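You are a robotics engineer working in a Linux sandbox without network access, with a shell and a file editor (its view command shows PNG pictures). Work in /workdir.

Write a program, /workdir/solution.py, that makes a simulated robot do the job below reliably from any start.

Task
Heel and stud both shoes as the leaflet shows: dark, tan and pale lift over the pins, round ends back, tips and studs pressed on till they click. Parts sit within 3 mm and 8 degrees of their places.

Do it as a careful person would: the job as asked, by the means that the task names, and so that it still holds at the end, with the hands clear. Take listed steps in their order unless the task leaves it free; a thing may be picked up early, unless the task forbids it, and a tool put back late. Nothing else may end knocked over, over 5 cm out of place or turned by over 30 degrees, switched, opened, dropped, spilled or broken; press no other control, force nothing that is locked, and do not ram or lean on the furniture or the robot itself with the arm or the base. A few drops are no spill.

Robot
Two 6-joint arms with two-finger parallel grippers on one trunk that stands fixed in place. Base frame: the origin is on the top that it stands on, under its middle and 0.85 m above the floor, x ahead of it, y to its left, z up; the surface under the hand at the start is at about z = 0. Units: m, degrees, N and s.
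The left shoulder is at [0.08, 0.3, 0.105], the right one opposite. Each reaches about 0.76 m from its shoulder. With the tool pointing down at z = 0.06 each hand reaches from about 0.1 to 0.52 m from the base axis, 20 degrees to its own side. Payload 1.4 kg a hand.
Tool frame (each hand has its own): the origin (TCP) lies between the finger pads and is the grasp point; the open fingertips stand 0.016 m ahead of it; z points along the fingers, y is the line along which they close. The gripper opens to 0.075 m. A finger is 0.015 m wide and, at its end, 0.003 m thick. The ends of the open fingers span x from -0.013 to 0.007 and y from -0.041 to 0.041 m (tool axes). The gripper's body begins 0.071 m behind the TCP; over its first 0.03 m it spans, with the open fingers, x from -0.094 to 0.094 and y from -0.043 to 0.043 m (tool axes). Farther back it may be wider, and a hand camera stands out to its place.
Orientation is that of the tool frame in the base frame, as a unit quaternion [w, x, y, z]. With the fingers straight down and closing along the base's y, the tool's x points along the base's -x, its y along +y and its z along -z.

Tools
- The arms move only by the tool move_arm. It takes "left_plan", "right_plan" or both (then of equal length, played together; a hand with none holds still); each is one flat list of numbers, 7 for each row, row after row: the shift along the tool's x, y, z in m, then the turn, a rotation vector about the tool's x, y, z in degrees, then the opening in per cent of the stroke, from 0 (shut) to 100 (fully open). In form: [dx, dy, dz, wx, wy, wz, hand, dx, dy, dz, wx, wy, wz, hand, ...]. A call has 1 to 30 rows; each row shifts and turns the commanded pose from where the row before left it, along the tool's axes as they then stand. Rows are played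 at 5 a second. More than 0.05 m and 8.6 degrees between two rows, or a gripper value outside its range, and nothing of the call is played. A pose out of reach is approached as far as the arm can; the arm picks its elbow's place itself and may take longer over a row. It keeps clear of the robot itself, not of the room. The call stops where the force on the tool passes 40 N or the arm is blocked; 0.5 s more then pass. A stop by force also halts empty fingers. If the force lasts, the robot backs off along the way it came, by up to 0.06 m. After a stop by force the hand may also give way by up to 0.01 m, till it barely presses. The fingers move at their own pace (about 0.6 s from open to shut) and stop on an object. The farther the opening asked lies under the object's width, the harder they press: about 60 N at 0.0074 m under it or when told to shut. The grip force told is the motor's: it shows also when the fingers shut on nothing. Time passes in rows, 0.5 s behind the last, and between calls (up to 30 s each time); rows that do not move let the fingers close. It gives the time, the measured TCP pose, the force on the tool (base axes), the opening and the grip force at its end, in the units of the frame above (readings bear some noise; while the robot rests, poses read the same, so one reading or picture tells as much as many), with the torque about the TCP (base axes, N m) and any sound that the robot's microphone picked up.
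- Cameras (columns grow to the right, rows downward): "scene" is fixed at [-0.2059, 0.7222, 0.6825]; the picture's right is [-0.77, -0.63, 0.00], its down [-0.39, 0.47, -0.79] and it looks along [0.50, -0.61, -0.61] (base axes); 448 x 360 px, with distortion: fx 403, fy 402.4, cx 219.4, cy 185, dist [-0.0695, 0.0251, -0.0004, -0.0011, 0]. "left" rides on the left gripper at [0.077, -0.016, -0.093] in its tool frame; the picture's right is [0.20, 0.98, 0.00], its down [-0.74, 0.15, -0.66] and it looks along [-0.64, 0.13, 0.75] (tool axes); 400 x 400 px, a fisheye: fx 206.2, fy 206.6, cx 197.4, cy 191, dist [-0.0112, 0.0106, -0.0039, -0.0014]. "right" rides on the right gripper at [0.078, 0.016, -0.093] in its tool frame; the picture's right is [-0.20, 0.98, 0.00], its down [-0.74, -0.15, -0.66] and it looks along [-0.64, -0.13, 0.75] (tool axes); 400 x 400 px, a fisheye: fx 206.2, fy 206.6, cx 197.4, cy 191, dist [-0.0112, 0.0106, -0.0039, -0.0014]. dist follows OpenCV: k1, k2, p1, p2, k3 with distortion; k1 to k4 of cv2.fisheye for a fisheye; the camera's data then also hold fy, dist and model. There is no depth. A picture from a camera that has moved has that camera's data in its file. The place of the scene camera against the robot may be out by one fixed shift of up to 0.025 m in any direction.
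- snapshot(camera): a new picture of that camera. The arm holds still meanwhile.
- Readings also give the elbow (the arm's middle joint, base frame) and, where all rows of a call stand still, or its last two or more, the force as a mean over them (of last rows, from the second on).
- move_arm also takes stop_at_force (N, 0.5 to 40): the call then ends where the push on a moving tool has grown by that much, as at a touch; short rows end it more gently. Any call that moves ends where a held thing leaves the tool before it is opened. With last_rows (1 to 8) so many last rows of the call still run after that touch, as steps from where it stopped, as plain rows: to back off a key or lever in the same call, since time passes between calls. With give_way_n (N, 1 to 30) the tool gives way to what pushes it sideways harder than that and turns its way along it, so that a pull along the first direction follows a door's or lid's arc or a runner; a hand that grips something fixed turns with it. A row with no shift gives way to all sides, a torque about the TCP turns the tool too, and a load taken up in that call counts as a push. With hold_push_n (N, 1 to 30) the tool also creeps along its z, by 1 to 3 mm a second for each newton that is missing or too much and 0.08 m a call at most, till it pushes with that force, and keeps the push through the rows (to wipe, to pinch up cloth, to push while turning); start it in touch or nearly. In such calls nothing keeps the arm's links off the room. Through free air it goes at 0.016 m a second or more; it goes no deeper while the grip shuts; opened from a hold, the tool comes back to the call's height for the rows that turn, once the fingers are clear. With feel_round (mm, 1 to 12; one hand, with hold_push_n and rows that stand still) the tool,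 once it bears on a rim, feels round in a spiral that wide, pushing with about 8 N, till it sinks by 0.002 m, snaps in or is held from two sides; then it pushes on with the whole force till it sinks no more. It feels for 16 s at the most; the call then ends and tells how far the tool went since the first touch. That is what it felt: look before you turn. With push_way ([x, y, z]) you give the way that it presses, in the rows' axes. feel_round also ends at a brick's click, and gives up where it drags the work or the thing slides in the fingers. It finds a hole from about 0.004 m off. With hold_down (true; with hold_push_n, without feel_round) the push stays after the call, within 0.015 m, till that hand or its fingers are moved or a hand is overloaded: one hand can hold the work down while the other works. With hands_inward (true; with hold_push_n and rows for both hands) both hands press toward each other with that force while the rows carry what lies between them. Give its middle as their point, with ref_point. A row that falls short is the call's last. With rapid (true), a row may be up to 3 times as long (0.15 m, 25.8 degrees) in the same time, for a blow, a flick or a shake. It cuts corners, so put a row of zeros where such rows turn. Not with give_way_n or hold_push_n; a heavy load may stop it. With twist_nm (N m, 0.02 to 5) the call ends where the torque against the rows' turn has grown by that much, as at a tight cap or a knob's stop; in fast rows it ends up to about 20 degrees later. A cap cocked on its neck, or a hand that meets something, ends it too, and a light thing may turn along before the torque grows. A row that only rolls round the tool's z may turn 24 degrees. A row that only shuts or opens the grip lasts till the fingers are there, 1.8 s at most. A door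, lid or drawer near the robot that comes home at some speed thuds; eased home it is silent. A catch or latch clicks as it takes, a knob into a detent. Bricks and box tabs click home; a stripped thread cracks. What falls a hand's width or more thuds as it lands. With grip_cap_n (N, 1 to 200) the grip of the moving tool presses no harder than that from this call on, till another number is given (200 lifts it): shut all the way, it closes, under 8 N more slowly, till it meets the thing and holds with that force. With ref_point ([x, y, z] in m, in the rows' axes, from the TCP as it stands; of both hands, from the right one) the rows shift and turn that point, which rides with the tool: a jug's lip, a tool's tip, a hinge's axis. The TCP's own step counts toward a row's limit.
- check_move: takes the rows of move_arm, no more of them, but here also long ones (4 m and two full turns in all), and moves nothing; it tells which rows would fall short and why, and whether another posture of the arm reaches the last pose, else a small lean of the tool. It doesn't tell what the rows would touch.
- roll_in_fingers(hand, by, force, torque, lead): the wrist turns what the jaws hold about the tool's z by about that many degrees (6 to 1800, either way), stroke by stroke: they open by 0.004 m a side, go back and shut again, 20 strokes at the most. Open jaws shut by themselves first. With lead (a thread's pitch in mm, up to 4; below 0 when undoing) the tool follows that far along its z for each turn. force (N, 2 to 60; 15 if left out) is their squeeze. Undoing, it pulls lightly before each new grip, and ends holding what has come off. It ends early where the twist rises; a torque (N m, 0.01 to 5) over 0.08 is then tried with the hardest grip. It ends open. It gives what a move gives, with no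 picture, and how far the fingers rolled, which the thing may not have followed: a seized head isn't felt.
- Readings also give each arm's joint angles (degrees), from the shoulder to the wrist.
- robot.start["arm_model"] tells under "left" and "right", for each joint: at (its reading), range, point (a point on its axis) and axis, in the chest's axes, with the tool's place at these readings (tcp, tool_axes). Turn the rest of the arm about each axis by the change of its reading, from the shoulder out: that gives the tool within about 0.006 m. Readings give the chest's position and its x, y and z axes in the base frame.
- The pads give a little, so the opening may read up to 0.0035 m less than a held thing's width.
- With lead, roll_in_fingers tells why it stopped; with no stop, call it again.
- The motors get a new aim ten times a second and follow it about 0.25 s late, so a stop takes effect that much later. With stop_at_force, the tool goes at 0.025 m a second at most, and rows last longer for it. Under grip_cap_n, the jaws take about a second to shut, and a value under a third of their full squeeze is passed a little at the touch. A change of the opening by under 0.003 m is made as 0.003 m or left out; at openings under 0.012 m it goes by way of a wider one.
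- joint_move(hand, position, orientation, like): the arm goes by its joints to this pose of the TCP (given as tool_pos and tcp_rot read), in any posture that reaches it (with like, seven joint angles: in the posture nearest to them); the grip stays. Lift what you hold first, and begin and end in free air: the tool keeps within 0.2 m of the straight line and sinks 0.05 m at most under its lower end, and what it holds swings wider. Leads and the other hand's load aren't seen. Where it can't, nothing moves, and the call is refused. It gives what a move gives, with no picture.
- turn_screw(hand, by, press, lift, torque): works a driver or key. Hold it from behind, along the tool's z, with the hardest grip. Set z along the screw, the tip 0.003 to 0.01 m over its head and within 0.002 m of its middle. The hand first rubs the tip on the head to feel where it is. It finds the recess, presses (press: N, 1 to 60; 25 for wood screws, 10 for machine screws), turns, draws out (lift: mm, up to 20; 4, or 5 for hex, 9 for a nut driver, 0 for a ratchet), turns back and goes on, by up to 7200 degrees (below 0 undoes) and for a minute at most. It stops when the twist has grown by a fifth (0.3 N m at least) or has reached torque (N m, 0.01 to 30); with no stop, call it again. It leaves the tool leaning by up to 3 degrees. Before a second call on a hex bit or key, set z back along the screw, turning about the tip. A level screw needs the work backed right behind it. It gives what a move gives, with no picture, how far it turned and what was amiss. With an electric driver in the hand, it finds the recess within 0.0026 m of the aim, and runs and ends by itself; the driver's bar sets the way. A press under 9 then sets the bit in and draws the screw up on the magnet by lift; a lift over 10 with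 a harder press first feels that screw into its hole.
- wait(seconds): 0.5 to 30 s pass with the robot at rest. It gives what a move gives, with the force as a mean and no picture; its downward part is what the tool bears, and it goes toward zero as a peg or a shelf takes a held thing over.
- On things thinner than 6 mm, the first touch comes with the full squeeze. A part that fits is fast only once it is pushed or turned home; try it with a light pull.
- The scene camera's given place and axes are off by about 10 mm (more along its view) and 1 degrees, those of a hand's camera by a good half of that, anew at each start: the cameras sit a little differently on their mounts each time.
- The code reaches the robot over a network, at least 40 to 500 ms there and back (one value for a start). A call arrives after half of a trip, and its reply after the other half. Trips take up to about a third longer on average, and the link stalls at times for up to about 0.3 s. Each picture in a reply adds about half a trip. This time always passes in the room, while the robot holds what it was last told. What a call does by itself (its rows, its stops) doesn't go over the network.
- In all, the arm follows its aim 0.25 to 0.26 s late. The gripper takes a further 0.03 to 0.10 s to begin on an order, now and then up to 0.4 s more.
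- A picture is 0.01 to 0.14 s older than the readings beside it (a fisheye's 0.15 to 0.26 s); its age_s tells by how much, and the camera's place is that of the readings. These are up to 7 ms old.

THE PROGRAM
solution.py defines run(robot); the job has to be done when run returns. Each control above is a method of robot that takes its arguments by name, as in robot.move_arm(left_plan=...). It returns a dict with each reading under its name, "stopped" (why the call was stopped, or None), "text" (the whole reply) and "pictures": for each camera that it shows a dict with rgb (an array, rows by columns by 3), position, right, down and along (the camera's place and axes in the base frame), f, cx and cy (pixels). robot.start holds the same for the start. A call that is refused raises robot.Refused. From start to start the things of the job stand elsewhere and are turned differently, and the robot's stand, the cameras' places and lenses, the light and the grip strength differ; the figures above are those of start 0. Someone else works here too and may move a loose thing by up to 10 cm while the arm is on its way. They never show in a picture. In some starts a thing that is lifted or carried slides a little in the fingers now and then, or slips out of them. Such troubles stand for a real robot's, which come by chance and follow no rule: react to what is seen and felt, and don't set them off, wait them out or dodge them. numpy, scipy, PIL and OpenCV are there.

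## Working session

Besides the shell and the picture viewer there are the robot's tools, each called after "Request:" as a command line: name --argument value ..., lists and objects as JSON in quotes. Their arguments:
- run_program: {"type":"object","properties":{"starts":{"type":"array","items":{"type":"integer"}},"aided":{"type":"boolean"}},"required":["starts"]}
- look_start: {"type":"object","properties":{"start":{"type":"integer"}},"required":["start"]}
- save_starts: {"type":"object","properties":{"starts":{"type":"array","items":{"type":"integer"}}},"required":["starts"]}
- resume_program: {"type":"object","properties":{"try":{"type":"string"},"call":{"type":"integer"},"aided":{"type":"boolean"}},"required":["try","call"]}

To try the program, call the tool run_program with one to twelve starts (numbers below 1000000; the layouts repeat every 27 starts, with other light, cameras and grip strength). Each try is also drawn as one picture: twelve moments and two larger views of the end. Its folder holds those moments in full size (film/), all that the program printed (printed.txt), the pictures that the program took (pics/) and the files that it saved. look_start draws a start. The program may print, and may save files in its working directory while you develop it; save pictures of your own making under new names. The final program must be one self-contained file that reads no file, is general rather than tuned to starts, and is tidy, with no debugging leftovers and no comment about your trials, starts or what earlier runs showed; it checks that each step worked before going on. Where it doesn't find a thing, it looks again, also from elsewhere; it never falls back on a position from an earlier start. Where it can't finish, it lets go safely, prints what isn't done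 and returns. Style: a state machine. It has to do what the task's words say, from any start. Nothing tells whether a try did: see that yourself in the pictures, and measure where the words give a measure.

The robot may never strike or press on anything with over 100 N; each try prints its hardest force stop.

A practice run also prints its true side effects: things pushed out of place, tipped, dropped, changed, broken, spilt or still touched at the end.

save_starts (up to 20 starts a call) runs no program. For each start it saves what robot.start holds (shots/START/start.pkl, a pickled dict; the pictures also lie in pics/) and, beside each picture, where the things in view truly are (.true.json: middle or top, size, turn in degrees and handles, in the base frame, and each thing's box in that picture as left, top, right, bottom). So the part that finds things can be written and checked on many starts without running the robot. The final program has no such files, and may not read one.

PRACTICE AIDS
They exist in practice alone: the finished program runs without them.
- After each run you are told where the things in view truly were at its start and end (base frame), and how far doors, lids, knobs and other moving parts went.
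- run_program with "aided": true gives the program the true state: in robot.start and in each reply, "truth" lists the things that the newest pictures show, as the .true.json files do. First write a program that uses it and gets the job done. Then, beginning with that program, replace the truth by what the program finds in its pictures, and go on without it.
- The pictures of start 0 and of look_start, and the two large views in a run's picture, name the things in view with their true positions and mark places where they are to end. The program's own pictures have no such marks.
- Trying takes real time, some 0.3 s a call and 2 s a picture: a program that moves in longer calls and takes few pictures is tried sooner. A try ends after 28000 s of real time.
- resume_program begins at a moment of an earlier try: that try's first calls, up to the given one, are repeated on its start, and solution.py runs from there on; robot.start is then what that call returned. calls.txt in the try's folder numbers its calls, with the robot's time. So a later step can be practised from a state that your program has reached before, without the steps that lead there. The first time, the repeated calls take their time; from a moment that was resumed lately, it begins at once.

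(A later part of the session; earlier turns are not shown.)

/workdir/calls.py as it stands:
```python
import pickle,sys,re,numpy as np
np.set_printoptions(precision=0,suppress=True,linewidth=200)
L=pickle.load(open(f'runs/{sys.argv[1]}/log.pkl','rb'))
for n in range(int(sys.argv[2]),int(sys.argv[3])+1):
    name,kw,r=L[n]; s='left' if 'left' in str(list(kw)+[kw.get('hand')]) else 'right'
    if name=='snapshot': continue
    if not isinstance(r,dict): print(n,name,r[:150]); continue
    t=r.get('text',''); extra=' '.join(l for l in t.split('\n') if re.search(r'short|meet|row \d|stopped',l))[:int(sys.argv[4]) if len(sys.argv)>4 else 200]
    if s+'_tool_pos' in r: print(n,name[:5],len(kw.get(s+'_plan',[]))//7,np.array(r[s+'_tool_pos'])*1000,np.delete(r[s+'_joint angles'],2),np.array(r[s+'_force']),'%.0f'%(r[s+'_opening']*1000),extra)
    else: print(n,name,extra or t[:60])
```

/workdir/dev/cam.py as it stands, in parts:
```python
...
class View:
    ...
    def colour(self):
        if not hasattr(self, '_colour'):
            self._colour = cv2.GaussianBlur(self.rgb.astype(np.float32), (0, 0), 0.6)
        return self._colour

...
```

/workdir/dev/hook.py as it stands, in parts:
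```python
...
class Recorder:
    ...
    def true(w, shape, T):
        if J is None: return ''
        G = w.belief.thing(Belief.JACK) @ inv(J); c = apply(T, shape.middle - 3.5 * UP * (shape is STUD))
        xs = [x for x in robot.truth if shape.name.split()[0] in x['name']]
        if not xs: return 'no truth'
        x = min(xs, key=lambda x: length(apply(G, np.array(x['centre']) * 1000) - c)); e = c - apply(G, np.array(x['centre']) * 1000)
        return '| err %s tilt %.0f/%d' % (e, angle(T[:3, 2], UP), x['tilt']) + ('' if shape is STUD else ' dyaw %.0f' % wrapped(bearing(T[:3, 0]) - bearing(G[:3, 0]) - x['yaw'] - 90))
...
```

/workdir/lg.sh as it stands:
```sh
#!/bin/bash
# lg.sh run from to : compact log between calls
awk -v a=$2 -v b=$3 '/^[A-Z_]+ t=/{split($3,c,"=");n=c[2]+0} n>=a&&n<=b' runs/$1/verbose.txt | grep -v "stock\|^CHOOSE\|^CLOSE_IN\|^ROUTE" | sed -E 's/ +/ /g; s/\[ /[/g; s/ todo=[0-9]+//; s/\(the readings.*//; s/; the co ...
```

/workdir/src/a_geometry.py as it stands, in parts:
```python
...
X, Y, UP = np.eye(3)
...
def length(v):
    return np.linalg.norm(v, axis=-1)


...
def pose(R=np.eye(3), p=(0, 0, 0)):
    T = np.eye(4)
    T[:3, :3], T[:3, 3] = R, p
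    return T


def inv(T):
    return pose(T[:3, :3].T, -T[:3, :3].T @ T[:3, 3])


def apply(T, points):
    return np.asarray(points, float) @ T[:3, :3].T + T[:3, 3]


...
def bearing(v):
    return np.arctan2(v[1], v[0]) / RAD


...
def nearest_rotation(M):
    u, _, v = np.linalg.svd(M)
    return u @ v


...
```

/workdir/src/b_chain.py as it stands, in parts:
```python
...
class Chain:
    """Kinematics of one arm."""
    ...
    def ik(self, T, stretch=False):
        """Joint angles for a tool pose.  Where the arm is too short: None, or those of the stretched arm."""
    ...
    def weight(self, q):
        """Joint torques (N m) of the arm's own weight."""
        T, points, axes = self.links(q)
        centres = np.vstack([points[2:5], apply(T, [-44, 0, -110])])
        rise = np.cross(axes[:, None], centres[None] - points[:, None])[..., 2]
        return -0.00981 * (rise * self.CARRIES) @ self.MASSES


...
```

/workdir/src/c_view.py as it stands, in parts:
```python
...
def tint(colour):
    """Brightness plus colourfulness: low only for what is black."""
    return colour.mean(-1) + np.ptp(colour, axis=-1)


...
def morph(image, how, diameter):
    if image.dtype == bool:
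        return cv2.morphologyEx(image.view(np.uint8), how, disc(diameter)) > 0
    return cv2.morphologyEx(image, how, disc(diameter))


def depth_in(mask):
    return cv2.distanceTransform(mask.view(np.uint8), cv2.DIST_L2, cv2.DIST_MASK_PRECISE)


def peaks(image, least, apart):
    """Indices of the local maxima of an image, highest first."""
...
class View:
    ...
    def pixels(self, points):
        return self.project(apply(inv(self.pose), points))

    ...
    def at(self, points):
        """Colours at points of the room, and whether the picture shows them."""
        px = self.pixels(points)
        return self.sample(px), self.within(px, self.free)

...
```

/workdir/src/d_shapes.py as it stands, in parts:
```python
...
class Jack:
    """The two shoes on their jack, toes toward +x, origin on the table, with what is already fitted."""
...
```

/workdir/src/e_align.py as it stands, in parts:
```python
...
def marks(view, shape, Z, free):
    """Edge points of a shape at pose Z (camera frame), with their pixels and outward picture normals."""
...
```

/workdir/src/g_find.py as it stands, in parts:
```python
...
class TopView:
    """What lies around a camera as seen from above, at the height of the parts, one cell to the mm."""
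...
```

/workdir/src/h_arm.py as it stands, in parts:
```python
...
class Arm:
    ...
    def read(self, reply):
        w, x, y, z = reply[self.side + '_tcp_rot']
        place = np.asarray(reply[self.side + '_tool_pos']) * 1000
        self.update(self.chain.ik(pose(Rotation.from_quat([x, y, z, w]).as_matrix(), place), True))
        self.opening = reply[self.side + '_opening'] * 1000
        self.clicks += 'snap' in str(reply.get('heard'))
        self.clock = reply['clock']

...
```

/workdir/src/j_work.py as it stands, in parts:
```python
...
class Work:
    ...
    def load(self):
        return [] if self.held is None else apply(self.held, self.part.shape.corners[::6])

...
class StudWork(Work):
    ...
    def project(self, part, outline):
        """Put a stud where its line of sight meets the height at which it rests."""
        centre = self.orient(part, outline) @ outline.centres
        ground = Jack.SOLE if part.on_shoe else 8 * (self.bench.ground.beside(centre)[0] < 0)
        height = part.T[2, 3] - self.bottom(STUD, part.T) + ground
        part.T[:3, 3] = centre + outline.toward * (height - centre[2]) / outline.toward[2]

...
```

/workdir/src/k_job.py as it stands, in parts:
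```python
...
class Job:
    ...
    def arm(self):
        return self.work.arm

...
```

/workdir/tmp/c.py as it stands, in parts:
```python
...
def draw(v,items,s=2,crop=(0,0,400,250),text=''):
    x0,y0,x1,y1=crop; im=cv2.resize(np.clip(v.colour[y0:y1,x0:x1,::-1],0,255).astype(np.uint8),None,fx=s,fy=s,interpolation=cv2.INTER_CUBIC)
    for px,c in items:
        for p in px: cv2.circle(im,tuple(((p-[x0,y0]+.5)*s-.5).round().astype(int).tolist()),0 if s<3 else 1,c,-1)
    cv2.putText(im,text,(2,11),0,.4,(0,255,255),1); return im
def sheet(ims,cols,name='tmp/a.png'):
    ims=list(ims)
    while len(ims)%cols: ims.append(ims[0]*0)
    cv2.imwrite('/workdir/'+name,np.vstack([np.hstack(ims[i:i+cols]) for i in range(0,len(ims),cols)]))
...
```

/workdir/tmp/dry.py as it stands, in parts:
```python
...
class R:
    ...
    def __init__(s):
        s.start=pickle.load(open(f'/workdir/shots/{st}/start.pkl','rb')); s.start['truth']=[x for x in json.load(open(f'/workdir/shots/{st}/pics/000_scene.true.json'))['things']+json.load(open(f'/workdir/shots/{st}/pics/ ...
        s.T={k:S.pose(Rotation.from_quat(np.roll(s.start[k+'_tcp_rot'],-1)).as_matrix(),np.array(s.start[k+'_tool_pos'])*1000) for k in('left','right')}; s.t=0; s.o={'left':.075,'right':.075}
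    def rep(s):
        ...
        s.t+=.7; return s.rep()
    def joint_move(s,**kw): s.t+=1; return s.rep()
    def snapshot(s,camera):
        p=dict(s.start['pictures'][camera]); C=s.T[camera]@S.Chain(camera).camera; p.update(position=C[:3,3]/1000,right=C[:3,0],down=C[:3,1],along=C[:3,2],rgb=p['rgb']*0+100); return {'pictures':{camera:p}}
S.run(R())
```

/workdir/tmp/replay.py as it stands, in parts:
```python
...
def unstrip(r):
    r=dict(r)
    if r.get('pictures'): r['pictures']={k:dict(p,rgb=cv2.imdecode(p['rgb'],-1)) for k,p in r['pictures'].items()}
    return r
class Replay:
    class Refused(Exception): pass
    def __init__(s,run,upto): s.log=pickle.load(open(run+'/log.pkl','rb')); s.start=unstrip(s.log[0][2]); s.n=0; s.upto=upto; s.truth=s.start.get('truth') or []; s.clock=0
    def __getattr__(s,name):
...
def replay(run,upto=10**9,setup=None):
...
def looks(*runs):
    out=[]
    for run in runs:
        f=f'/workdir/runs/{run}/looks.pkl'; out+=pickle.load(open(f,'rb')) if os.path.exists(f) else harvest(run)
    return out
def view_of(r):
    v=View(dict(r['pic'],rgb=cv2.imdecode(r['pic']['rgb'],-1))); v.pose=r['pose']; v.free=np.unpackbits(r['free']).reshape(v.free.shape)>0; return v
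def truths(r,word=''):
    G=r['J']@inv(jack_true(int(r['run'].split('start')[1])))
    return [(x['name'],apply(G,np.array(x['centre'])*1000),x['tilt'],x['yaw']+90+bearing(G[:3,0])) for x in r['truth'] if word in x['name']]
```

View /workdir/tmp/a.png

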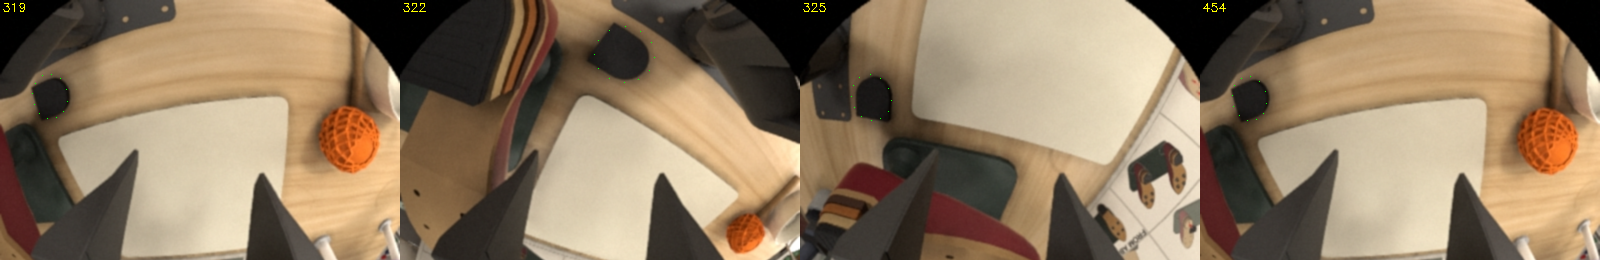

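```bash
cd /workdir && python3 - <<'P'
exec(open('/workdir/tmp/replay.py').read())
R={r['n']:r for r in looks('027_start18')}
for n in (319,322,325):
    r=R[n]; v=view_of(r); top=TopView(v,14); p=[t[1] for t in truths(r,'tip') if t[1][2]<50][0]+4*UP
    c,_=v.at(p+np.array([[0,0,0],[38,0,0],[0,38,0],[0,-38,0]])); print(n,p.round(),(c/v.light).round(2).tolist())
    for name,m in (('blue',top.colour[...,2]<0.5*v.light),('tint.5',tint(top.colour)<0.5*v.light),('grey.35',top.colour.mean(2)<0.35*v.light)):
        dark=depth_in(morph(top.seen&m,cv2.MORPH_CLOSE,9))
        print('  ',name,[((top.points[tuple(c)][:2]-p[:2]).round().tolist(),round(float(dark[tuple(c)]))) for c in peaks(dark,16,30) if length(top.points[tuple(c)]-p)<60])
P
cat tmp/t_heel.py | head -40; ./lg.sh 027_start23 404 560 170
```

```text
319 [123. 244.   9.] [[0.17000000178813934, 0.15000000596046448, 0.14000000059604645], [0.5699999928474426, 0.44999998807907104, 0.3100000023841858], [0.6600000262260437, 0.5400000214576721, 0.4000000059604645], [0.7599999904632568, 0.6299999952316284, 0.46000000834465027]]
   blue [([0.0, 13.0], 47)]
   tint.5 [([3.0, 3.0], 24)]
   grey.35 [([3.0, 4.0], 24)]
322 [123. 244.   9.] [[0.20000000298023224, 0.1899999976158142, 0.18000000715255737], [0.7400000095367432, 0.5799999833106995, 0.41999998688697815], [0.8399999737739563, 0.6800000071525574, 0.49000000953674316], [0.6600000262260437, 0.5199999809265137, 0.3799999952316284]]
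   blue [([8.0, -10.0], 40), ([-22.0, 6.0], 35)]
   tint.5 [([1.0, -4.0], 23)]
   grey.35 [([1.0, -3.0], 23)]
325 [123. 244.   9.] [[0.14000000059604645, 0.12999999523162842, 0.11999999731779099], [0.4699999988079071, 0.3700000047683716, 0.25999999046325684], [0.6299999952316284, 0.5099999904632568, 0.3700000047683716], [0.6499999761581421, 0.5299999713897705, 0.4000000059604645]]
   blue [([-9.0, 4.0], 61), ([-47.0, -23.0], 56), ([39.0, -40.0], 38)]
   tint.5 [([-57.0, 0.0], 32), ([9.0, 2.0], 26)]
   grey.35 [([-55.0, 1.0], 32), ([10.0, 2.0], 27)]
exec(open('/workdir/tmp/replay.py').read())
SH={s.name:s for s in HEELS}; R=pickle.load(open('/workdir/tmp/heel.pkl','rb'))
rng=np.random.default_rng(0); import collections
C=collections.defaultdict(list); bad=[]
for i,r in enumerate(R):
    s=SH[r['shape']]
    if s is TIP or (s is not PALE and i%3) or (r['state']=='fit' and i%2): continue
    v=view_of(r); held=r['held'] is not None
    sp=np.array([1.5,1.5,1.5,2.5,2.5,2] if held else [4,4,4,3,3,4.])
    T=v.pose@r['Z']
    if not held:
        tr=min(truths(r,s.name.split()[0]),key=lambda t:length(t[1]-T[:3,3]))
        if tr[2]%180==0: T=pose(rot(UP*bearing(T[:3,0])),T[:3,3])
    T=moved(T,rng.normal(size=6)*sp*.6)
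    f=Sighting(v,s,*in_camera(v,T,sp))
    tilt=angle((v.pose@f.Z)[:3,2],UP) if not held and tr[2]%180==0 else np.nan
    C[s.name[:4],held].append((f.holes==2,f.holes==0,f.share,tilt,tilt>4))
    if f.holes==0: bad.append((r['run'][9:],r['n']))
for k in sorted(C): print(k,len(C[k]),'h2 h0 share tilt tilt>4',np.nanmean(np.array(C[k],float),0))
print(bad[:40])
ADVANCE t=511 call=404
REACH t=511 call=404
 plan stud [158.5 -408.6 11.5] 16:234/35
 locate True o36 #409 [157.7 -409.3 12. ] off [0.9 -0. 53.9] | err [4.5 1.8 0.4] tilt 0/0
 locate True o36 #411 [157.3 -409.9 11.1] off [0.7 1. 19. ] | err [3.9 0.9 -0.6] tilt 0/0
 settle 11.1 -> 11.4 board 35
 locate True o36 #413 [157.3 -410. 11.3] off [1.9 -0.4 1.7] | err [3.8 0.6 -0.4] tilt 0/0
 locate True o36 #415 [157.1 -410. 11.2] off [-0.3 -0.3 -1.7] | err [3.5 0.5 -0.5] tilt 0/0
GRASP t=528 call=415
 measure True o15 #418 open 15.6 [3.1 0.4 12.2] slant 36
CARRY t=531 call=418
 measure True o15 #422 open 15.6 [3.1 0.3 12.1] slant 37
 jack True 0.94/32/h2/s0.7 #422 held at [-0.8 2.5 19.7] | err [1.6 0.1 -1.5] tilt 14/15
FIT t=541 call=422
 measure True o15 #424 open 15.6 [3.2 0.2 12.1] slant 37
 jack True 0.94/32/h2/s1.7 #424 held at [-0.1 1.1 11. ] | err [1.3 -0.3 -1.2] tilt 15/16
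 measure True o18 #428 open 16.4 [3.1 0.2 12. ] slant 37
 jack True 0.94/32/h1/s2.0 #428 held at [0.1 0.3 -0.2] | err [1.2 0.3 -1.5] tilt 2/3
 thread True [0. 0.] [0.1 0.3 -0.2] | err [1.2 0.3 -1.5] tilt 2/3
SEAT t=551 call=428
 STOPPED move_arm stopped in row 4 (right hand): the arm was blocked (hand on something outside)
 RAISE stopped in row 4 (right hand): the arm was blocked (hand on something outside)
 press (27,) [0.5 0.1 -0.2 -0.2 -0.1 -0.1] [-1.5, -1.3, 20.2]
VERIFY t=560 call=434
 jack True 0.94/32/h0/s7.0 0.97/34/h0/s2.6 #435
 in_place False o36 #435 | err [1. -0.2 -1.3] tilt 0/0
INSPECT t=560 call=435
SURVEY t=568 call=441
REACH t=591 call=453
 plan stud [294.1 131.6 146.6] 0:414/35
 locate True o36 #457 [294.9 132.3 145.9] off [-2.8 0.1 53.5] | err [-6. -10.2 4.4] tilt 0/0
 locate True o36 #459 [295.9 133.3 143.5] off [-2.4 -1.9 21.2] | err [-4. -8.8 2. ] tilt 0/0
 settle 143.5 -> 146.4 board 302
 locate True o36 #461 [294.5 130.7 145.9] off [0.5 0.4 0.6] | err [-6.6 -11.7 4.4] tilt 0/0
GRASP t=605 call=461
BACK_OFF t=608 call=463
REACH t=610 call=464
 plan stud [254. 167. 146.6] 0:426/35
 locate True o36 #468 [253.4 168.5 145.6] off [1.4 -2.6 53.5] | err [-6.9 -13.3 5.1] tilt 0/0
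 locate True o36 #470 [254.3 170.1 143. ] off [-0.3 -1.9 21.5] | err [-5.4 -11.2 2.6] tilt 0/0
 settle 143.0 -> 146.4 board 338
 locate True o36 #472 [252.6 167.2 145.8] off [1.1 -0.3 1.6] | err [-8. -14.8 5.3] tilt 0/0
 locate True o36 #474 [253.8 168.6 141.9] off [-1.5 -0.4 0.4] | err [-6.8 -13.2 1.4] tilt 0/0
GRASP t=620 call=474
BACK_OFF t=623 call=476
REACH t=624 call=477
 plan stud [294.5 130.7 145.9] 8:90/35
 locate True o36 #481 [297.4 130.8 145.1] off [-4.7 -0.4 52.9] | err [-3.3 -11.3 3.6] tilt 0/0
 locate True o31 #483 [298.2 133.1 142.2] off [-2.1 -2.3 19.5] | err [-2.3 -8.5 0.7] tilt 0/0
 settle 142.2 -> 146.2 board 298
 locate True o19 #485 [297.3 128.8 146.2] off [-0.3 0. -2.2] | err [-3.4 -13.6 4.7] tilt 0/0
 locate True o24 #487 [297.3 128.9 146.1] off [0.6 -1.3 -1. ] | err [-3.4 -13.5 4.6] tilt 0/0
GRASP t=637 call=487
BACK_OFF t=640 call=489
REACH t=641 call=490
 plan stud [253.8 168.6 141.9] 13:402/35
 plan stud [253.8 168.6 141.9] 14:90/35
 plan stud [253.8 168.6 141.9] 19:414/35
 locate True o36 #494 [253.4 171.7 142.9] off [0. -3.1 50.7] | err [-6.1 -9.9 2.4] tilt 0/0
 locate True o36 #496 [254. 172.2 142.1] off [0. -1.4 18.7] | err [-5.3 -9.3 1.6] tilt 0/0
 settle 142.1 -> 146.2 board 338
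 locate True o36 #498 [251.2 168.7 145.9] off [-0.5 0.6 0.1] | err [-9. -13.3 5.3] tilt 0/0
GRASP t=650 call=498
BACK_OFF t=653 call=500
REACH t=654 call=501
 plan stud [297.3 128.9 146.1] 14:390/35
 locate True o36 #505 [295.6 133.3 144.6] off [2.3 -6.5 54.5] | err [-6.1 -8.3 3. ] tilt 0/0
 locate True o36 #507 [297.1 134.6 142.8] off [-3.6 -1.2 19.2] | err [-4.3 -6.8 1.2] tilt 0/0
 settle 142.8 -> 146.2 board 304
 locate True o36 #509 [293.5 133.2 145.8] off [-1.7 -0.3 -0.5] | err [-8.5 -8.2 4.3] tilt 0/0
GRASP t=664 call=509
BACK_OFF t=666 call=511
REACH t=668 call=512
 plan stud [251.2 168.7 145.9] 21:90/35
 plan stud [251.2 168.7 145.9] 32:438/35
 locate True o36 #516 [254.4 168.4 145.2] off [-5. 0. 52.7] | err [-5.8 -13. 4.6] tilt 0/0
 locate True o36 #518 [255.5 169.8 143.4] off [-0.9 -1.8 18.9] | err [-4.5 -11.4 2.8] tilt 0/0
 settle 143.4 -> 146.3 board 336
 locate True o36 #520 [254.4 166.5 145.9] off [-0.5 -1.3 -0.5] | err [-5.8 -15. 5.3] tilt 0/0
GRASP t=679 call=520
BACK_OFF t=682 call=522
REACH t=683 call=523
 plan stud [226.9 -142.5 11.5] 0:414/35
 locate True o36 #527 [226.1 -143.3 9.7] off [1.1 2. 53.3] | err [3.4 -5.7 -1.9] tilt 0/0
 locate True o36 #529 [226.4 -143.5 9.7] off [-1. 0.2 15.4] | err [3.6 -5.8 -1.9] tilt 0/0
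 settle 9.7 -> 11.3 board 26
 locate True o36 #531 [225.1 -144.8 11.3] off [0.8 -1.2 0.4] | err [2.2 -7.3 -0.3] tilt 0/0
GRASP t=692 call=531
 measure True o14 #534 open 15.2 [3.9 0.3 14.6] slant 35
CARRY t=695 call=534
 measure True o14 #537 open 15.2 [3.9 0.5 14.8] slant 35
 jack True 0.94/29/h0/s2.8 #537 held at [1.1 2.4 28.4] | err [-1.5 -4.9 2.2] tilt 15/15
FIT t=701 call=537
 measure True o16 #539 open 15.6 [4. 0.8 15.1] slant 36
 jack True 0.94/30/h0/s1.6 #539 held at [3. 3.4 14.8] | err [-1.6 -3.9 1.6] tilt 15/16
 measure True o15 #543 open 15.6 [4.2 0.8 15.3] slant 36
 jack True 0.91/31/h1/s4.4 #543 held at [7.5 4.5 11.6] | err [-0.4 -2.6 0.2] tilt 2/3
 thread False [0. 0.] [7.5 4.5 11.6] | err [-0.4 -2.6 0.2] tilt 2/3
 measure True o17 #546 open 15.6 [3.9 0.9 15.2] slant 35
FIT t=714 call=546
 measure True o19 #548 open 15.6 [3.7 1. 15.3] slant 36
 jack True 0.90/28/h0/s1.0 #548 held at [2.1 6. 15. ] | err [-0.5 -2.3 0.8] tilt 15/16
 measure True o18 #550 open 15.6 [3.8 0.7 15.4] slant 36
 jack True 0.90/28/h0/s1.2 #550 held at [2.3 5.8 15.4] | err [-0.3 -1.5 0.2] tilt 16/18
 measure True o19 #552 open 15.6 [4. 0.5 15.3] slant 37
 jack True 0.90/28/h0/s0.7 #552 held at [2.7 5.2 15.8] | err [0.1 -2.1 0.6] tilt 16/18
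 measure True o18 #554 open 15.6 [4.1 0.4 15.4] slant 37
 jack True 0.94/29/h1/s0.5 #554 held at [2.8 5.4 15.8] | err [0.2 -1.9 -0.5] tilt 16/18
 measure True o9 o18 o17 o16 o8 #558 open 15.6 [6.3 -0.4 9.8] slant 50
 jack True 0.97/29/h1/s3.2 #558 held at [10.7 8.5 8.8] | err [-2.6 -7.3 2.5] tilt 11/4
 thread False [0. 0.] [10.7 8.5 8.8] | err [-2.6 -7.3 2.5] tilt 11/4
 measure True o17 #561 open 15.6 [6.6 0.6 10.7] slant 38
```

```bash
cd /workdir && python3 calls.py 027_start23 426 436 260; grep -n "jack " runs/027_start23/verbose.txt | awk '{print $4,$5,$6}' | tail -n +45 | head -60 | tr '\n' ';'; echo; grep -c "blocked" runs/02[347]_*/verbose.txt | grep -v ":0"; python3 - <<'P'
exec(open('/workdir/tmp/replay.py').read())
R={r['n']:r for r in looks('027_start23')}
ims=[]
for n in (428,435,438,441):
    r=R[n]; v=view_of(r); j=Jack(); P=marks(v,j,inv(v.pose)@r['J'],v.free)[1]
    H=v.pixels(apply(r['J'],[h+Y*s*j.SPAN for s in(1,-1) for h in j.HOLES]))
    print(n,r['J'][:3,3].round(1),round(bearing(r['J'][:3,0]),1))
    ims.append(draw(v,[(P,(0,255,0)),(H,(255,255,0))],2,(50,0,350,250),str(n)))
sheet(ims,2)
P
```

```text
426 move_ 13 [298. 130. 153.] [61. 13. 97. 18. 88. -4.] [8. 8. 4.] 16 
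427 move_ 14 [303. 134. 152.] [60. 24. 74. 42. 88. -4.] [-1. -3.  5.] 16 
429 move_ 5 [303. 131. 150.] [60. 25. 74. 43. 88. -4.] [-1.  1. 16.] 16 
430 move_ 4 [301. 130. 141.] [60. 26. 74. 44. 88. -4.] [-2. -1. 20.] 16 
431 move_ 4 [303. 135. 153.] [60. 25. 74. 42. 88. -4.] [1. 2. 6.] 16 stopped in row 4 (right hand): the arm was blocked (hand on something outside); the commanded pose is now the measured one
432 move_ 1 [302. 135. 154.] [61. 24. 74. 42. 88. -4.] [1. 2. 6.] 28 
433 move_ 5 [302. 128. 159.] [60. 26. 69. 49. 88. -4.] [-3. -5. -2.] 28 
434 joint 0 [305. 132. 170.] [60. 26. 67. 49. 88. -4.] [-6. -8. -6.] 28 
436 move_ 4 [288. 165. 213.] [63. 26. 61. 47. 88. -4.] [ 1. -2. -2.] 75 
0.84/59/h4/s1.3 #244 held;0.86/60/h4/s0.7 #246 held;0.84/63/h4/s0.2 #253 ;0.90/43/h4/s0.6 #286 held;0.92/44/h4/s0.5 #288 held;0.86/43/h4/s1.0 #290 held;0.88/44/h4/s0.6 #292 held;0.90/44/h4/s0.7 #294 held;0.86/43/h4/s0.8 #296 held;0.90/43/h4/s0.9 #303 ;0.74/75/h4/s2.6 [231.6 51.7;0.74/64/h2/s2.1 #312 ;0.92/47/h7/s1.5 #315 ;0.86/25/h4/s2.0 #341 held;0.90/26/h4/s0.9 #343 held;0.86/25/h3/s2.1 #347 held;0.80/24/h3/s2.5 #354 ;0.74/20/h3/s1.0 #357 ;0.75/18/h3/s0.8 #362 ;0.77/23/h3/s0.9 #383 held;0.88/29/h3/s0.6 #385 held;0.80/28/h2/s2.2 #389 held;0.79/26/h2/s1.3 #396 ;0.85/22/h2/s0.5 #399 ;0.84/21/h2/s1.4 #404 ;0.94/32/h2/s0.7 #422 held;0.94/32/h2/s1.7 #424 held;0.94/32/h1/s2.0 #428 held;0.94/32/h0/s7.0 0.97/34/h0/s2.6 #435;0.94/29/h0/s2.8 #537 held;0.94/30/h0/s1.6 #539 held;0.91/31/h1/s4.4 #543 held;0.90/28/h0/s1.0 #548 held;0.90/28/h0/s1.2 #550 held;0.90/28/h0/s0.7 #552 held;0.94/29/h1/s0.5 #554 held;0.97/29/h1/s3.2 #558 held;0.88/30/h1/s0.8 #563 held;0.88/30/h1/s1.5 #565 held;0.94/30/h1/s3.6 #567 held;0.97/33/h1/s2.9 #571 held;0.88/29/h1/s1.0 #576 held;0.94/29/h1/s1.0 #578 held;0.94/29/h1/s1.9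 #580 held;0.97/32/h2/s1.8 #584 held;0.94/29/h1/s1.0 #589 held;0.94/31/h1/s3.5 #593 held;0.94/30/h1/s1.0 #598 held;0.94/32/h1/s0.5 #600 held;0.88/30/h1/s1.2 #602 held;0.91/31/h1/s1.2 #604 held;0.82/27/h1/s1.3 #608 held;0.91/31/h1/s1.1 #633 held;0.94/30/h1/s0.7 #635 held;0.91/31/h1/s0.7 #637 held;0.91/31/h2/s1.9 #641 held;0.94/29/h1/s1.0 #646 held;0.94/30/h1/s1.7 #648 held;0.94/32/h2/s2.1 #652 held;0.88/30/h1/s0.8 #657 held;
runs/023_start7/verbose.txt:1
runs/024_start16/verbose.txt:2
runs/024_start19/verbose.txt:1
runs/024_start27/verbose.txt:1
runs/027_start19/verbose.txt:2
runs/027_start21/verbose.txt:2
runs/027_start22/verbose.txt:4
runs/027_start23/verbose.txt:6
runs/027_start24/verbose.txt:6
runs/027_start25/verbose.txt:2
runs/027_start26/verbose.txt:2
runs/027_start36/verbose.txt:2
Both shoes are heeled and studded.
428 [231.7  54.6   0. ] -0.3
435 [234.1  61.8   0. ] -1.1
438 [234.1  61.8   0. ] -1.1
441 [234.1  61.8   0. ] -1.1
```

View /workdir/tmp/a.png

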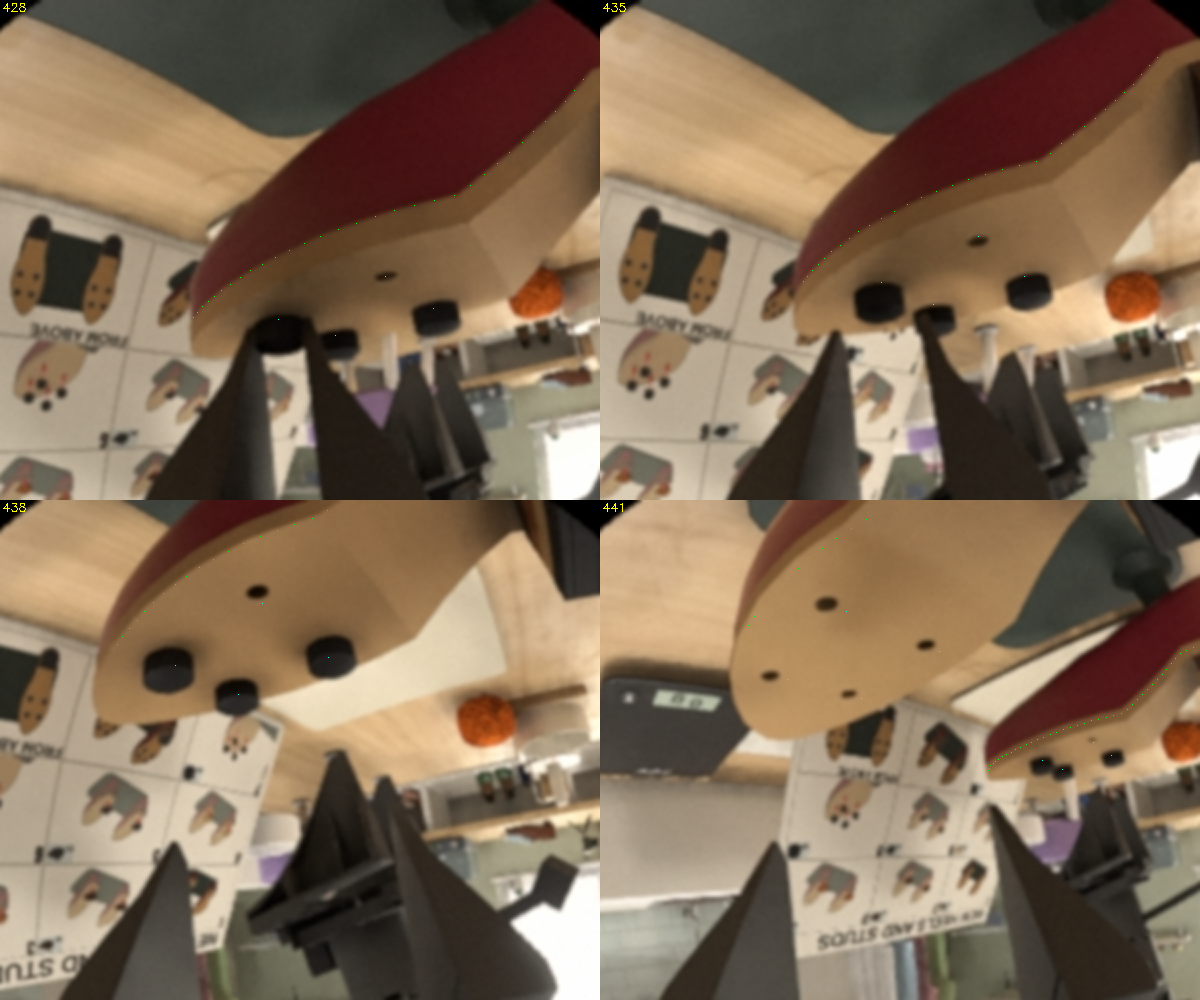

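```bash
cd /workdir; for r in 027_start19 027_start21 027_start22 027_start24 027_start25 027_start26 027_start36 027_start23; do grep -A6 "STOPPED.*blocked" runs/$r/verbose.txt | grep -E "STOPPED|press|jack|in_place" | cut -c1-110 | sed "s/^/${r:9} /; s/move_arm stopped in//; s/the arm was blocked.*//"; done | head -60
```

```text
19    STOPPED  row 4 (right hand): 
19    press (27,) [ 0.7  0.9 -0.4  0.3  0.1 -0.3] [0.0, -0.3, 23.3]
19    jack True 0.82/23/h3/s3.5 #398
19    in_place True o35 #398 | err [ 1.  -0.1 -0.4] tilt 0/0
21    STOPPED  row 4 (right hand): 
21    press (27,) [ 0.6  0.6 -0.2  0.1 -0.1 -0.2] [-1.1, -2.6, 21.1]
21    jack True 0.84/27/h3/s2.5 #331
21    in_place True o35 #331 | err [ 1.1 -1.6 -1.3] tilt 0/0
22    STOPPED  row 4 (right hand): 
22    press (27,) [ 0.4  1.9 -0.9  0.  -0.1 -0.1] [-0.1, -0.4, 19.9]
22    jack True 0.97/36/h1/s3.2 #425
22    in_place True o36 #425 | err [  0.8 -36.2  -0.3] tilt 0/0
22    STOPPED  row 4 (right hand): 
22    press (27,) [ 1.   1.3 -1.4 -0.1 -0.3  0.1] [0.5, 1.1, 19.4]
22    jack True 0.89/41/h0/s1.3 #452
22    in_place True o36 #452 | err [ 1.  -0.2 -0.3] tilt 0/0
24    STOPPED  row 4 (right hand): 
24    press (27,) [ 0.8  1.4 -0.2  0.1 -0.1  0. ] [0.8, 3.6, 24.4]
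24    jack True 0.90/37/h0/s2.6 #506
24    in_place True o36 #506 | err [ 1.2 -0.3 -1.4] tilt 0/0
24    STOPPED  row 4 (right hand): 
24    press (27,) [ 0.9  1.2 -1.   0.1 -0.  -0. ] [1.2, 1.1, 22.1]
24    jack True 0.88/46/h2/s1.7 #541
24    in_place True o31 #541 | err [ 0.8  0.5 -0.4] tilt 0/0
24    STOPPED  row 4 (right hand): 
24    press (27,) [ 0.5  1.1 -0.2  0.1 -0.   0.3] [-0.6, -0.8, 20.9]
24    jack True 0.81/50/h1/s2.8 #823
24    in_place True o36 #823 | err [ 2.1  0.5 -1.4] tilt 0/0
25    STOPPED  row 4 (right hand): 
25    press (27,) [ 1.2 -0.  -1.2  0.  -0.3  0.1] [1.7, 2.8, 23.4]
25    jack True 0.94/33/h1/s1.4 #425
25    in_place True o34 #425 | err [ 1.  -0.2 -0.3] tilt 0/0
26    STOPPED  row 4 (right hand): 
26    press (27,) [-0.1  0.8 -1.3 -0.1  0.1 -0.2] [-1.0, -3.6, 19.4]
26    jack True 0.79/23/h2/s1.4 #427
26    in_place True o36 #427 | err [ 1.  -0.2 -0.3] tilt 0/0
36    STOPPED  row 4 (right hand): 
36    press (27,) [ 0.7  0.7 -1.   0.1 -0.2  0.1] [0.3, 0.9, 22.9]
36    jack True 0.94/29/h1/s1.6 #453
36    in_place True o36 #453 | err [ 1.   0.8 -1.4] tilt 0/0
23    STOPPED  row 4 (right hand): 
23    press (27,) [-0.4  1.   0.1  0.2 -0.1 -0.3] [-1.7, -3.2, 19.7]
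23    jack True 0.80/24/h3/s2.5 #354
23    in_place True o35 #354 | err [ 75.6 316.5 128.6] tilt 0/0
23    STOPPED  row 4 (right hand): 
23    press (27,) [-0.7  1.4 -0.1  0.1 -0.1  0.1] [-0.3, 1.6, 21.8]
23    jack True 0.79/26/h2/s1.3 #396
23    in_place True o36 #396 | err [ 1.  -0.2 -1.3] tilt 0/0
23    STOPPED  row 4 (right hand): 
23    press (27,) [ 0.5  0.1 -0.2 -0.2 -0.1 -0.1] [-1.5, -1.3, 20.2]
23    jack True 0.94/32/h0/s7.0 0.97/34/h0/s2.6 #435
23    in_place False o36 #435 | err [ 1.  -0.2 -1.3] tilt 0/0
```

```bash
cd /workdir && python3 - <<'P'
exec(open('/workdir/tmp/replay.py').read())
log=pickle.load(open('runs/027_start23/log.pkl','rb'))
for n in range(428,437):
    k,kw,r=log[n]
    if k=='snapshot':
        p=r['pictures']['right']; print(n,k,{a:b for a,b in p.items() if a in('age_s',)},np.round(np.array(p['position'])*1000,1),r.get('clock'))
    else: print(n,k,r['clock'],np.round(np.array(r['right_tool_pos'])*1000,1),r['right_joint angles'])
def setup(N):
    S=N['Sighting']; init=S.__init__
    def f(s,view,shape,Z,cov,free=None):
        init(s,view,shape,Z,cov,free)
        n=N['JOB'].arm.robot.n
        if n in(428,435) and isinstance(shape,N['Jack']):
            c=inv(Z)@s.Z; h=np.array([67,82,135.]); print(n,'hole moves in camera',apply(s.Z,h)-apply(Z,h),'px',view.project(apply(s.Z,h))-view.project(apply(Z,h)),'way',N['JOB'].arm.way,'q',N['JOB'].arm.q,'w',N['JOB'].arm.chain.weight(N['JOB'].arm.q))
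    S.__init__=f
replay('027_start23',436,setup)
# how far does the anchor move the arm before a picture, and what surprise follows
import re
rows=[]
for run in sorted(glob.glob('runs/027_*')):
    log=pickle.load(open(run+'/log.pkl','rb'))
    for m in re.finditer(r'jack \w+ [\d.]+/\d+/h\d+/s([\d.]+).*?#(\d+)',open(run+'/verbose.txt').read()):
        n=int(m[2])
        if log[n-1][0]=='joint_move' and not isinstance(log[n-1][2],str) and log[n-2][0]=='move_arm':
            s=log[n-1][1]['hand']; rows.append((1000*length(np.subtract(log[n-1][2][s+'_tool_pos'],log[n-2][2][s+'_tool_pos'])),log[n-1][2]['clock']-log[n-2][2]['clock'],float(m[1])))
rows=np.array(rows)
for a,b in((0,1),(1,2),(2,4),(4,7),(7,99)):
    k=(rows[:,0]>=a)&(rows[:,0]<b); print(a,b,k.sum(),'dt %.1f surprise %.2f max %.1f'%(rows[k,1].mean(),rows[k,2].mean(),rows[k,2].max()))
P
```

```text
428 snapshot {'age_s': 0.218} [237.8  33.2 176.3] None
429 move_arm 553.0 [302.6 131.3 149.6] [60.4, 24.7, 0.0, 74.3, 43.1, 88.2, -3.9]
430 move_arm 554.6 [300.9 130.1 140.9] [60.5, 25.5, 0.0, 74.5, 43.5, 88.3, -4.0]
431 move_arm 556.5 [303.3 134.8 152.7] [60.5, 24.6, 0.0, 74.0, 42.4, 88.2, -3.7]
432 move_arm 557.5 [302.4 135.  153.7] [60.6, 24.5, 0.0, 74.1, 42.4, 88.2, -3.7]
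433 move_arm 559.2 [302.3 128.1 158.6] [60.3, 26.3, 0.0, 69.0, 48.8, 88.3, -4.0]
434 joint_move 560.0 [304.6 132.2 170.1] [60.2, 26.3, 0.0, 67.0, 49.2, 88.2, -3.9]
435 snapshot {'age_s': 0.234} [239.6  32.7 198.5] None
436 move_arm 561.9 [288.1 165.  213.1] [63.4, 26.0, 0.0, 61.4, 47.3, 87.5, -4.1]
428 hole moves in camera [-0.36 -1.73 -0.81] px [-0.56 -2.69] way [-0.38  1.   -1.    1.   -0.24  0.16] q [60.35 24.63 74.21 42.34 88.02 -3.76] w [0.   7.8  4.89 0.82 0.01 0.  ]
435 hole moves in camera [0.79 5.5  2.68] px [1.2  8.31] way [-1.    1.   -1.    1.   -0.89  1.  ] q [60.14 26.5  66.42 49.4  88.08 -3.92] w [ 0.    7.93  4.81  0.8   0.01 -0.  ]
435 hole moves in camera [1.54 2.49 7.26] px [2.49 5.8 ] way [-1.    1.   -1.    1.   -0.89  1.  ] q [60.14 26.5  66.42 49.4  88.08 -3.92] w [ 0.    7.93  4.81  0.8   0.01 -0.  ]
0 1 319 dt 0.9 surprise 1.11 max 3.5
1 2 103 dt 0.9 surprise 1.06 max 4.1
2 4 12 dt 0.9 surprise 0.98 max 2.6
4 7 8 dt 1.0 surprise 1.70 max 3.2
7 99 7 dt 1.0 surprise 3.19 max 7.0
```

```bash
cd /workdir && ./lg.sh 027_start23 1320 1410 150 | grep -vE "locate|plan|settle|ways|stock" | head -60; echo ...; ./lg.sh 027_start23 1540 1650 150 | grep -vE "locate|settle|ways|stock" | head -50; python3 - <<'P'
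import json,glob
for s in range(27):
    n=set()
    for f in glob.glob(f'/workdir/shots/{s}/pics/*.true.json'):
        n|={tuple(x['centre']) for x in json.load(open(f))['things'] if x['name']=='sole stud'}
    print(len(n),end=' ')
P
```

```text
REACH t=1783 call=1320
GRASP t=1801 call=1334
 measure True o11 o12 o12 o12 o13 #1337 open 15.6 [-4.1 -0.3 13.6] slant 149
TURN t=1804 call=1337
 measure True o12 o13 o11 o11 o12 #1341 open 15.6 [-4.1 -0.4 13.5] slant 148
REACH t=1818 call=1345
GRASP t=1828 call=1353
 measure True o0 o10 o8 o8 o9 #1356 open 15.6 [0.3 0. 9.9] slant 95
TURN t=1831 call=1356
 measure True o10 o11 o8 o9 o11 #1360 open 15.6 [-0.8 1.5 10.2] slant 94
REACH t=1843 call=1364
GRASP t=1854 call=1372
 measure True o13 #1375 open 15.6 [-0.1 -0.2 11.6] slant 33
CARRY t=1857 call=1375
 measure True o11 o15 o11 o12 o12 #1378 open 15.6 [-1.9 0.2 13.4] slant 33
 jack True 0.82/55/h2/s2.2 #1378 held at [3.1 1.8 21.3] | err [2.8 2.6 -0.9] tilt 14/14
FIT t=1863 call=1378
 measure True o13 #1380 open 15.6 [-1.6 -0.2 13.3] slant 31
 jack True 0.81/56/h1/s2.6 #1380 held at [0.6 2. 11.4] | err [3.3 2.9 -1.8] tilt 17/14
 measure True o13 #1384 open 15.6 [-1.5 -0.7 13.1] slant 30
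 jack True 0.83/63/h1/s1.7 #1384 held at [-8.8 -1.4 4.5] | err [3.3 1.9 -1.9] tilt 3/1
 thread False [0. 0.] [-8.8 -1.4 4.5] | err [3.3 1.9 -1.9] tilt 3/1
 measure True o15 #1387 open 15.6 [-1.3 -0.8 13.2] slant 30
FIT t=1877 call=1387
 measure True o15 #1389 open 15.6 [-1.2 -0.8 13.2] slant 30
 jack True 0.83/59/h2/s1.1 #1389 held at [0.5 0. 12.1] | err [3.2 1.8 -1.1] tilt 15/11
 measure True o15 #1393 open 16.4 [-1. -0.8 13.2] slant 28
 jack True 0.82/58/h1/s0.7 #1393 held at [1.7 0.6 1.8] | err [2.9 0.9 -1.6] tilt 4/2
 thread True [0. 0.] [1.7 0.6 1.8] | err [2.9 0.9 -1.6] tilt 4/2
SEAT t=1888 call=1393
 press (27,) [-0.1 0.2 0.5 0. -0.2 -0. ] [1.6, 2.4, 31.5]
VERIFY t=1897 call=1400
 jack True 0.81/56/h1/s1.7 #1401
 in_place True o36 #1401 | err [1. 0.1 -1.3] tilt 0/0
TAP t=1897 call=1401
 jack True 0.81/54/h1/s1.2 #1404
 HEARD snap call 1407
 press (30,) [-0.8 -0.2 -1.4 -0.1 0.2 -0.3] [-1.2, -0.9, 20.8]
VERIFY t=1908 call=1409
 jack True 0.82/54/h1/s1.0 #1410
 in_place True o36 #1410 | err [1. 0.1 -0.3] tilt 0/0
ADVANCE t=1908 call=1410
REACH t=1908 call=1410
...
BACK_OFF t=2106 call=1541
REACH t=2108 call=1542
 plan stud [249.9 -32.5 145.9] 3:366/35
GRASP t=2123 call=1556
 measure True o14 #1559 open 15.6 [3.6 0.5 12.4] slant 36
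CARRY t=2126 call=1559
 HEARD pop call 1560
 STOPPED joint_move stopped (right hand): the held thing left the tool
 measure False o0 o0 o0 o0 o0 #1562 open 0.0 [3.6 0.5 12.4] slant 36
 measure False o0 o0 o0 o0 o0 #1563 open 0.0 [3.6 0.5 12.4] slant 36
LOSE t=2130 call=1563
VERIFY t=2133 call=1565
 jack True 0.74/57/h0/s1.1 #1566
 in_place False o8 #1566 | err [-26. -19.8 -6.4] tilt 0/180
INSPECT t=2133 call=1566
SURVEY t=2142 call=1572
REACH t=2163 call=1584
 plan stud [290.5 -69.2 145.8] 4:90/35
GRASP t=2181 call=1594
BACK_OFF t=2183 call=1596
REACH t=2185 call=1597
 plan stud [295.8 -71.7 146.3] 19:390/35
BACK_OFF t=2202 call=1611
REACH t=2204 call=1612
 plan stud [291.5 -66.6 142.8] 24:102/35
GRASP t=2215 call=1620
 HEARD pop call 1622
 measure True o15 #1623 open 16.8 [4.5 -0.1 13.5] slant 38
CARRY t=2218 call=1623
 measure True o19 #1626 open 16.8 [4.2 0.1 13.4] slant 36
 jack True 0.65/53/h1/s0.8 #1626 held at [1.7 2.3 21.2] | err [1.3 1.2 -1.1] tilt 15/17
FIT t=2222 call=1626
 measure True o17 #1628 open 16.4 [5. 0.1 14. ] slant 25
 jack True 0.64/53/h1/s0.8 #1628 held at [0.8 0.7 11.6] | err [1.9 1.1 -1.4] tilt 27/17
 measure True o14 #1632 open 16.4 [4.5 -0.1 13.5] slant 33
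 jack True 0.85/71/h0/s0.5 #1632 held at [0.2 0.6 0.4] | err [0.9 0.4 -0.9] tilt 6/10
 thread True [0. 0.] [0.2 0.6 0.4] | err [0.9 0.4 -0.9] tilt 6/10
SEAT t=2233 call=1632
 HEARD snap call 1635
 press (27,) [-0.3 -0.8 -1.1 -0.3 0. 0. ] [-0.3, 1.1, 30.7]
VERIFY t=2242 call=1639
 jack True 0.88/69/h0/s1.5 #1640
 in_place True o36 #1640 | err [1. 0.1 -0.3] tilt 0/0
ADVANCE t=2242 call=1640
FINISH t=2242 call=1640
7 7 7 7 7 6 7 7 5 6 7 7 7 7 7 7 7 7 7 7 7 7 7 7 7 6 7 
```

```bash
cd /workdir && ls runs/027_start23/film | tail -4; python3 - <<'P'
exec(open('/workdir/tmp/replay.py').read())
L=looks('027_start23')
V=[r for r in L if r['state'] in('verify','inspect') and r['n']>950]
print([(r['n'],r['todo']) for r in V])
V=[r for r in V if r['n']>1230][-8:]
sheet([draw(view_of(r),[],1.25,(40,20,360,250),'%d %s todo %d'%(r['n'],r['state'],r['todo'])) for r in V][:0] or [draw(view_of(r),[],1,(0,0,400,250),'%d %s todo %d'%(r['n'],r['state'],r['todo'])) for r in V],4)
d=[]
for run in sorted(glob.glob('runs/027_*')):
    log=pickle.load(open(run+'/log.pkl','rb'))
    for n in range(2,len(log)):
        if log[n][0]=='snapshot' and log[n-1][0] in('move_arm','joint_move') and not isinstance(log[n-1][2],str):
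            s=log[n][1]['camera']; p=log[n][2]['pictures'][s]; r=log[n-1][2]; ch=Chain(s)
            T=pose(Rotation.from_quat(np.roll(r[s+'_tcp_rot'],-1)).as_matrix(),np.array(r[s+'_tool_pos'])*1000)
            C=pose(nearest_rotation(np.array([p['right'],p['down'],p['along']]).T),np.array(p['position'])*1000)
            if '36' not in run: d.append(np.abs(ch.ik(T,True)-ch.ik(C@inv(ch.camera),True)).max())
print(len(d),np.percentile(d,[50,90,97,99,99.7,100]))
P
```

```text
08_1142s.png
09_1558s.png
10_1919s.png
11_2246s.png
[(985, 5), (1064, 4), (1136, 3), (1244, 3), (1252, 2), (1294, 2), (1297, 2), (1401, 2), (1410, 1), (1566, 1), (1569, 1), (1572, 1), (1640, 0)]
2729 [0.2  0.34 0.47 0.72 1.11 6.42]
```

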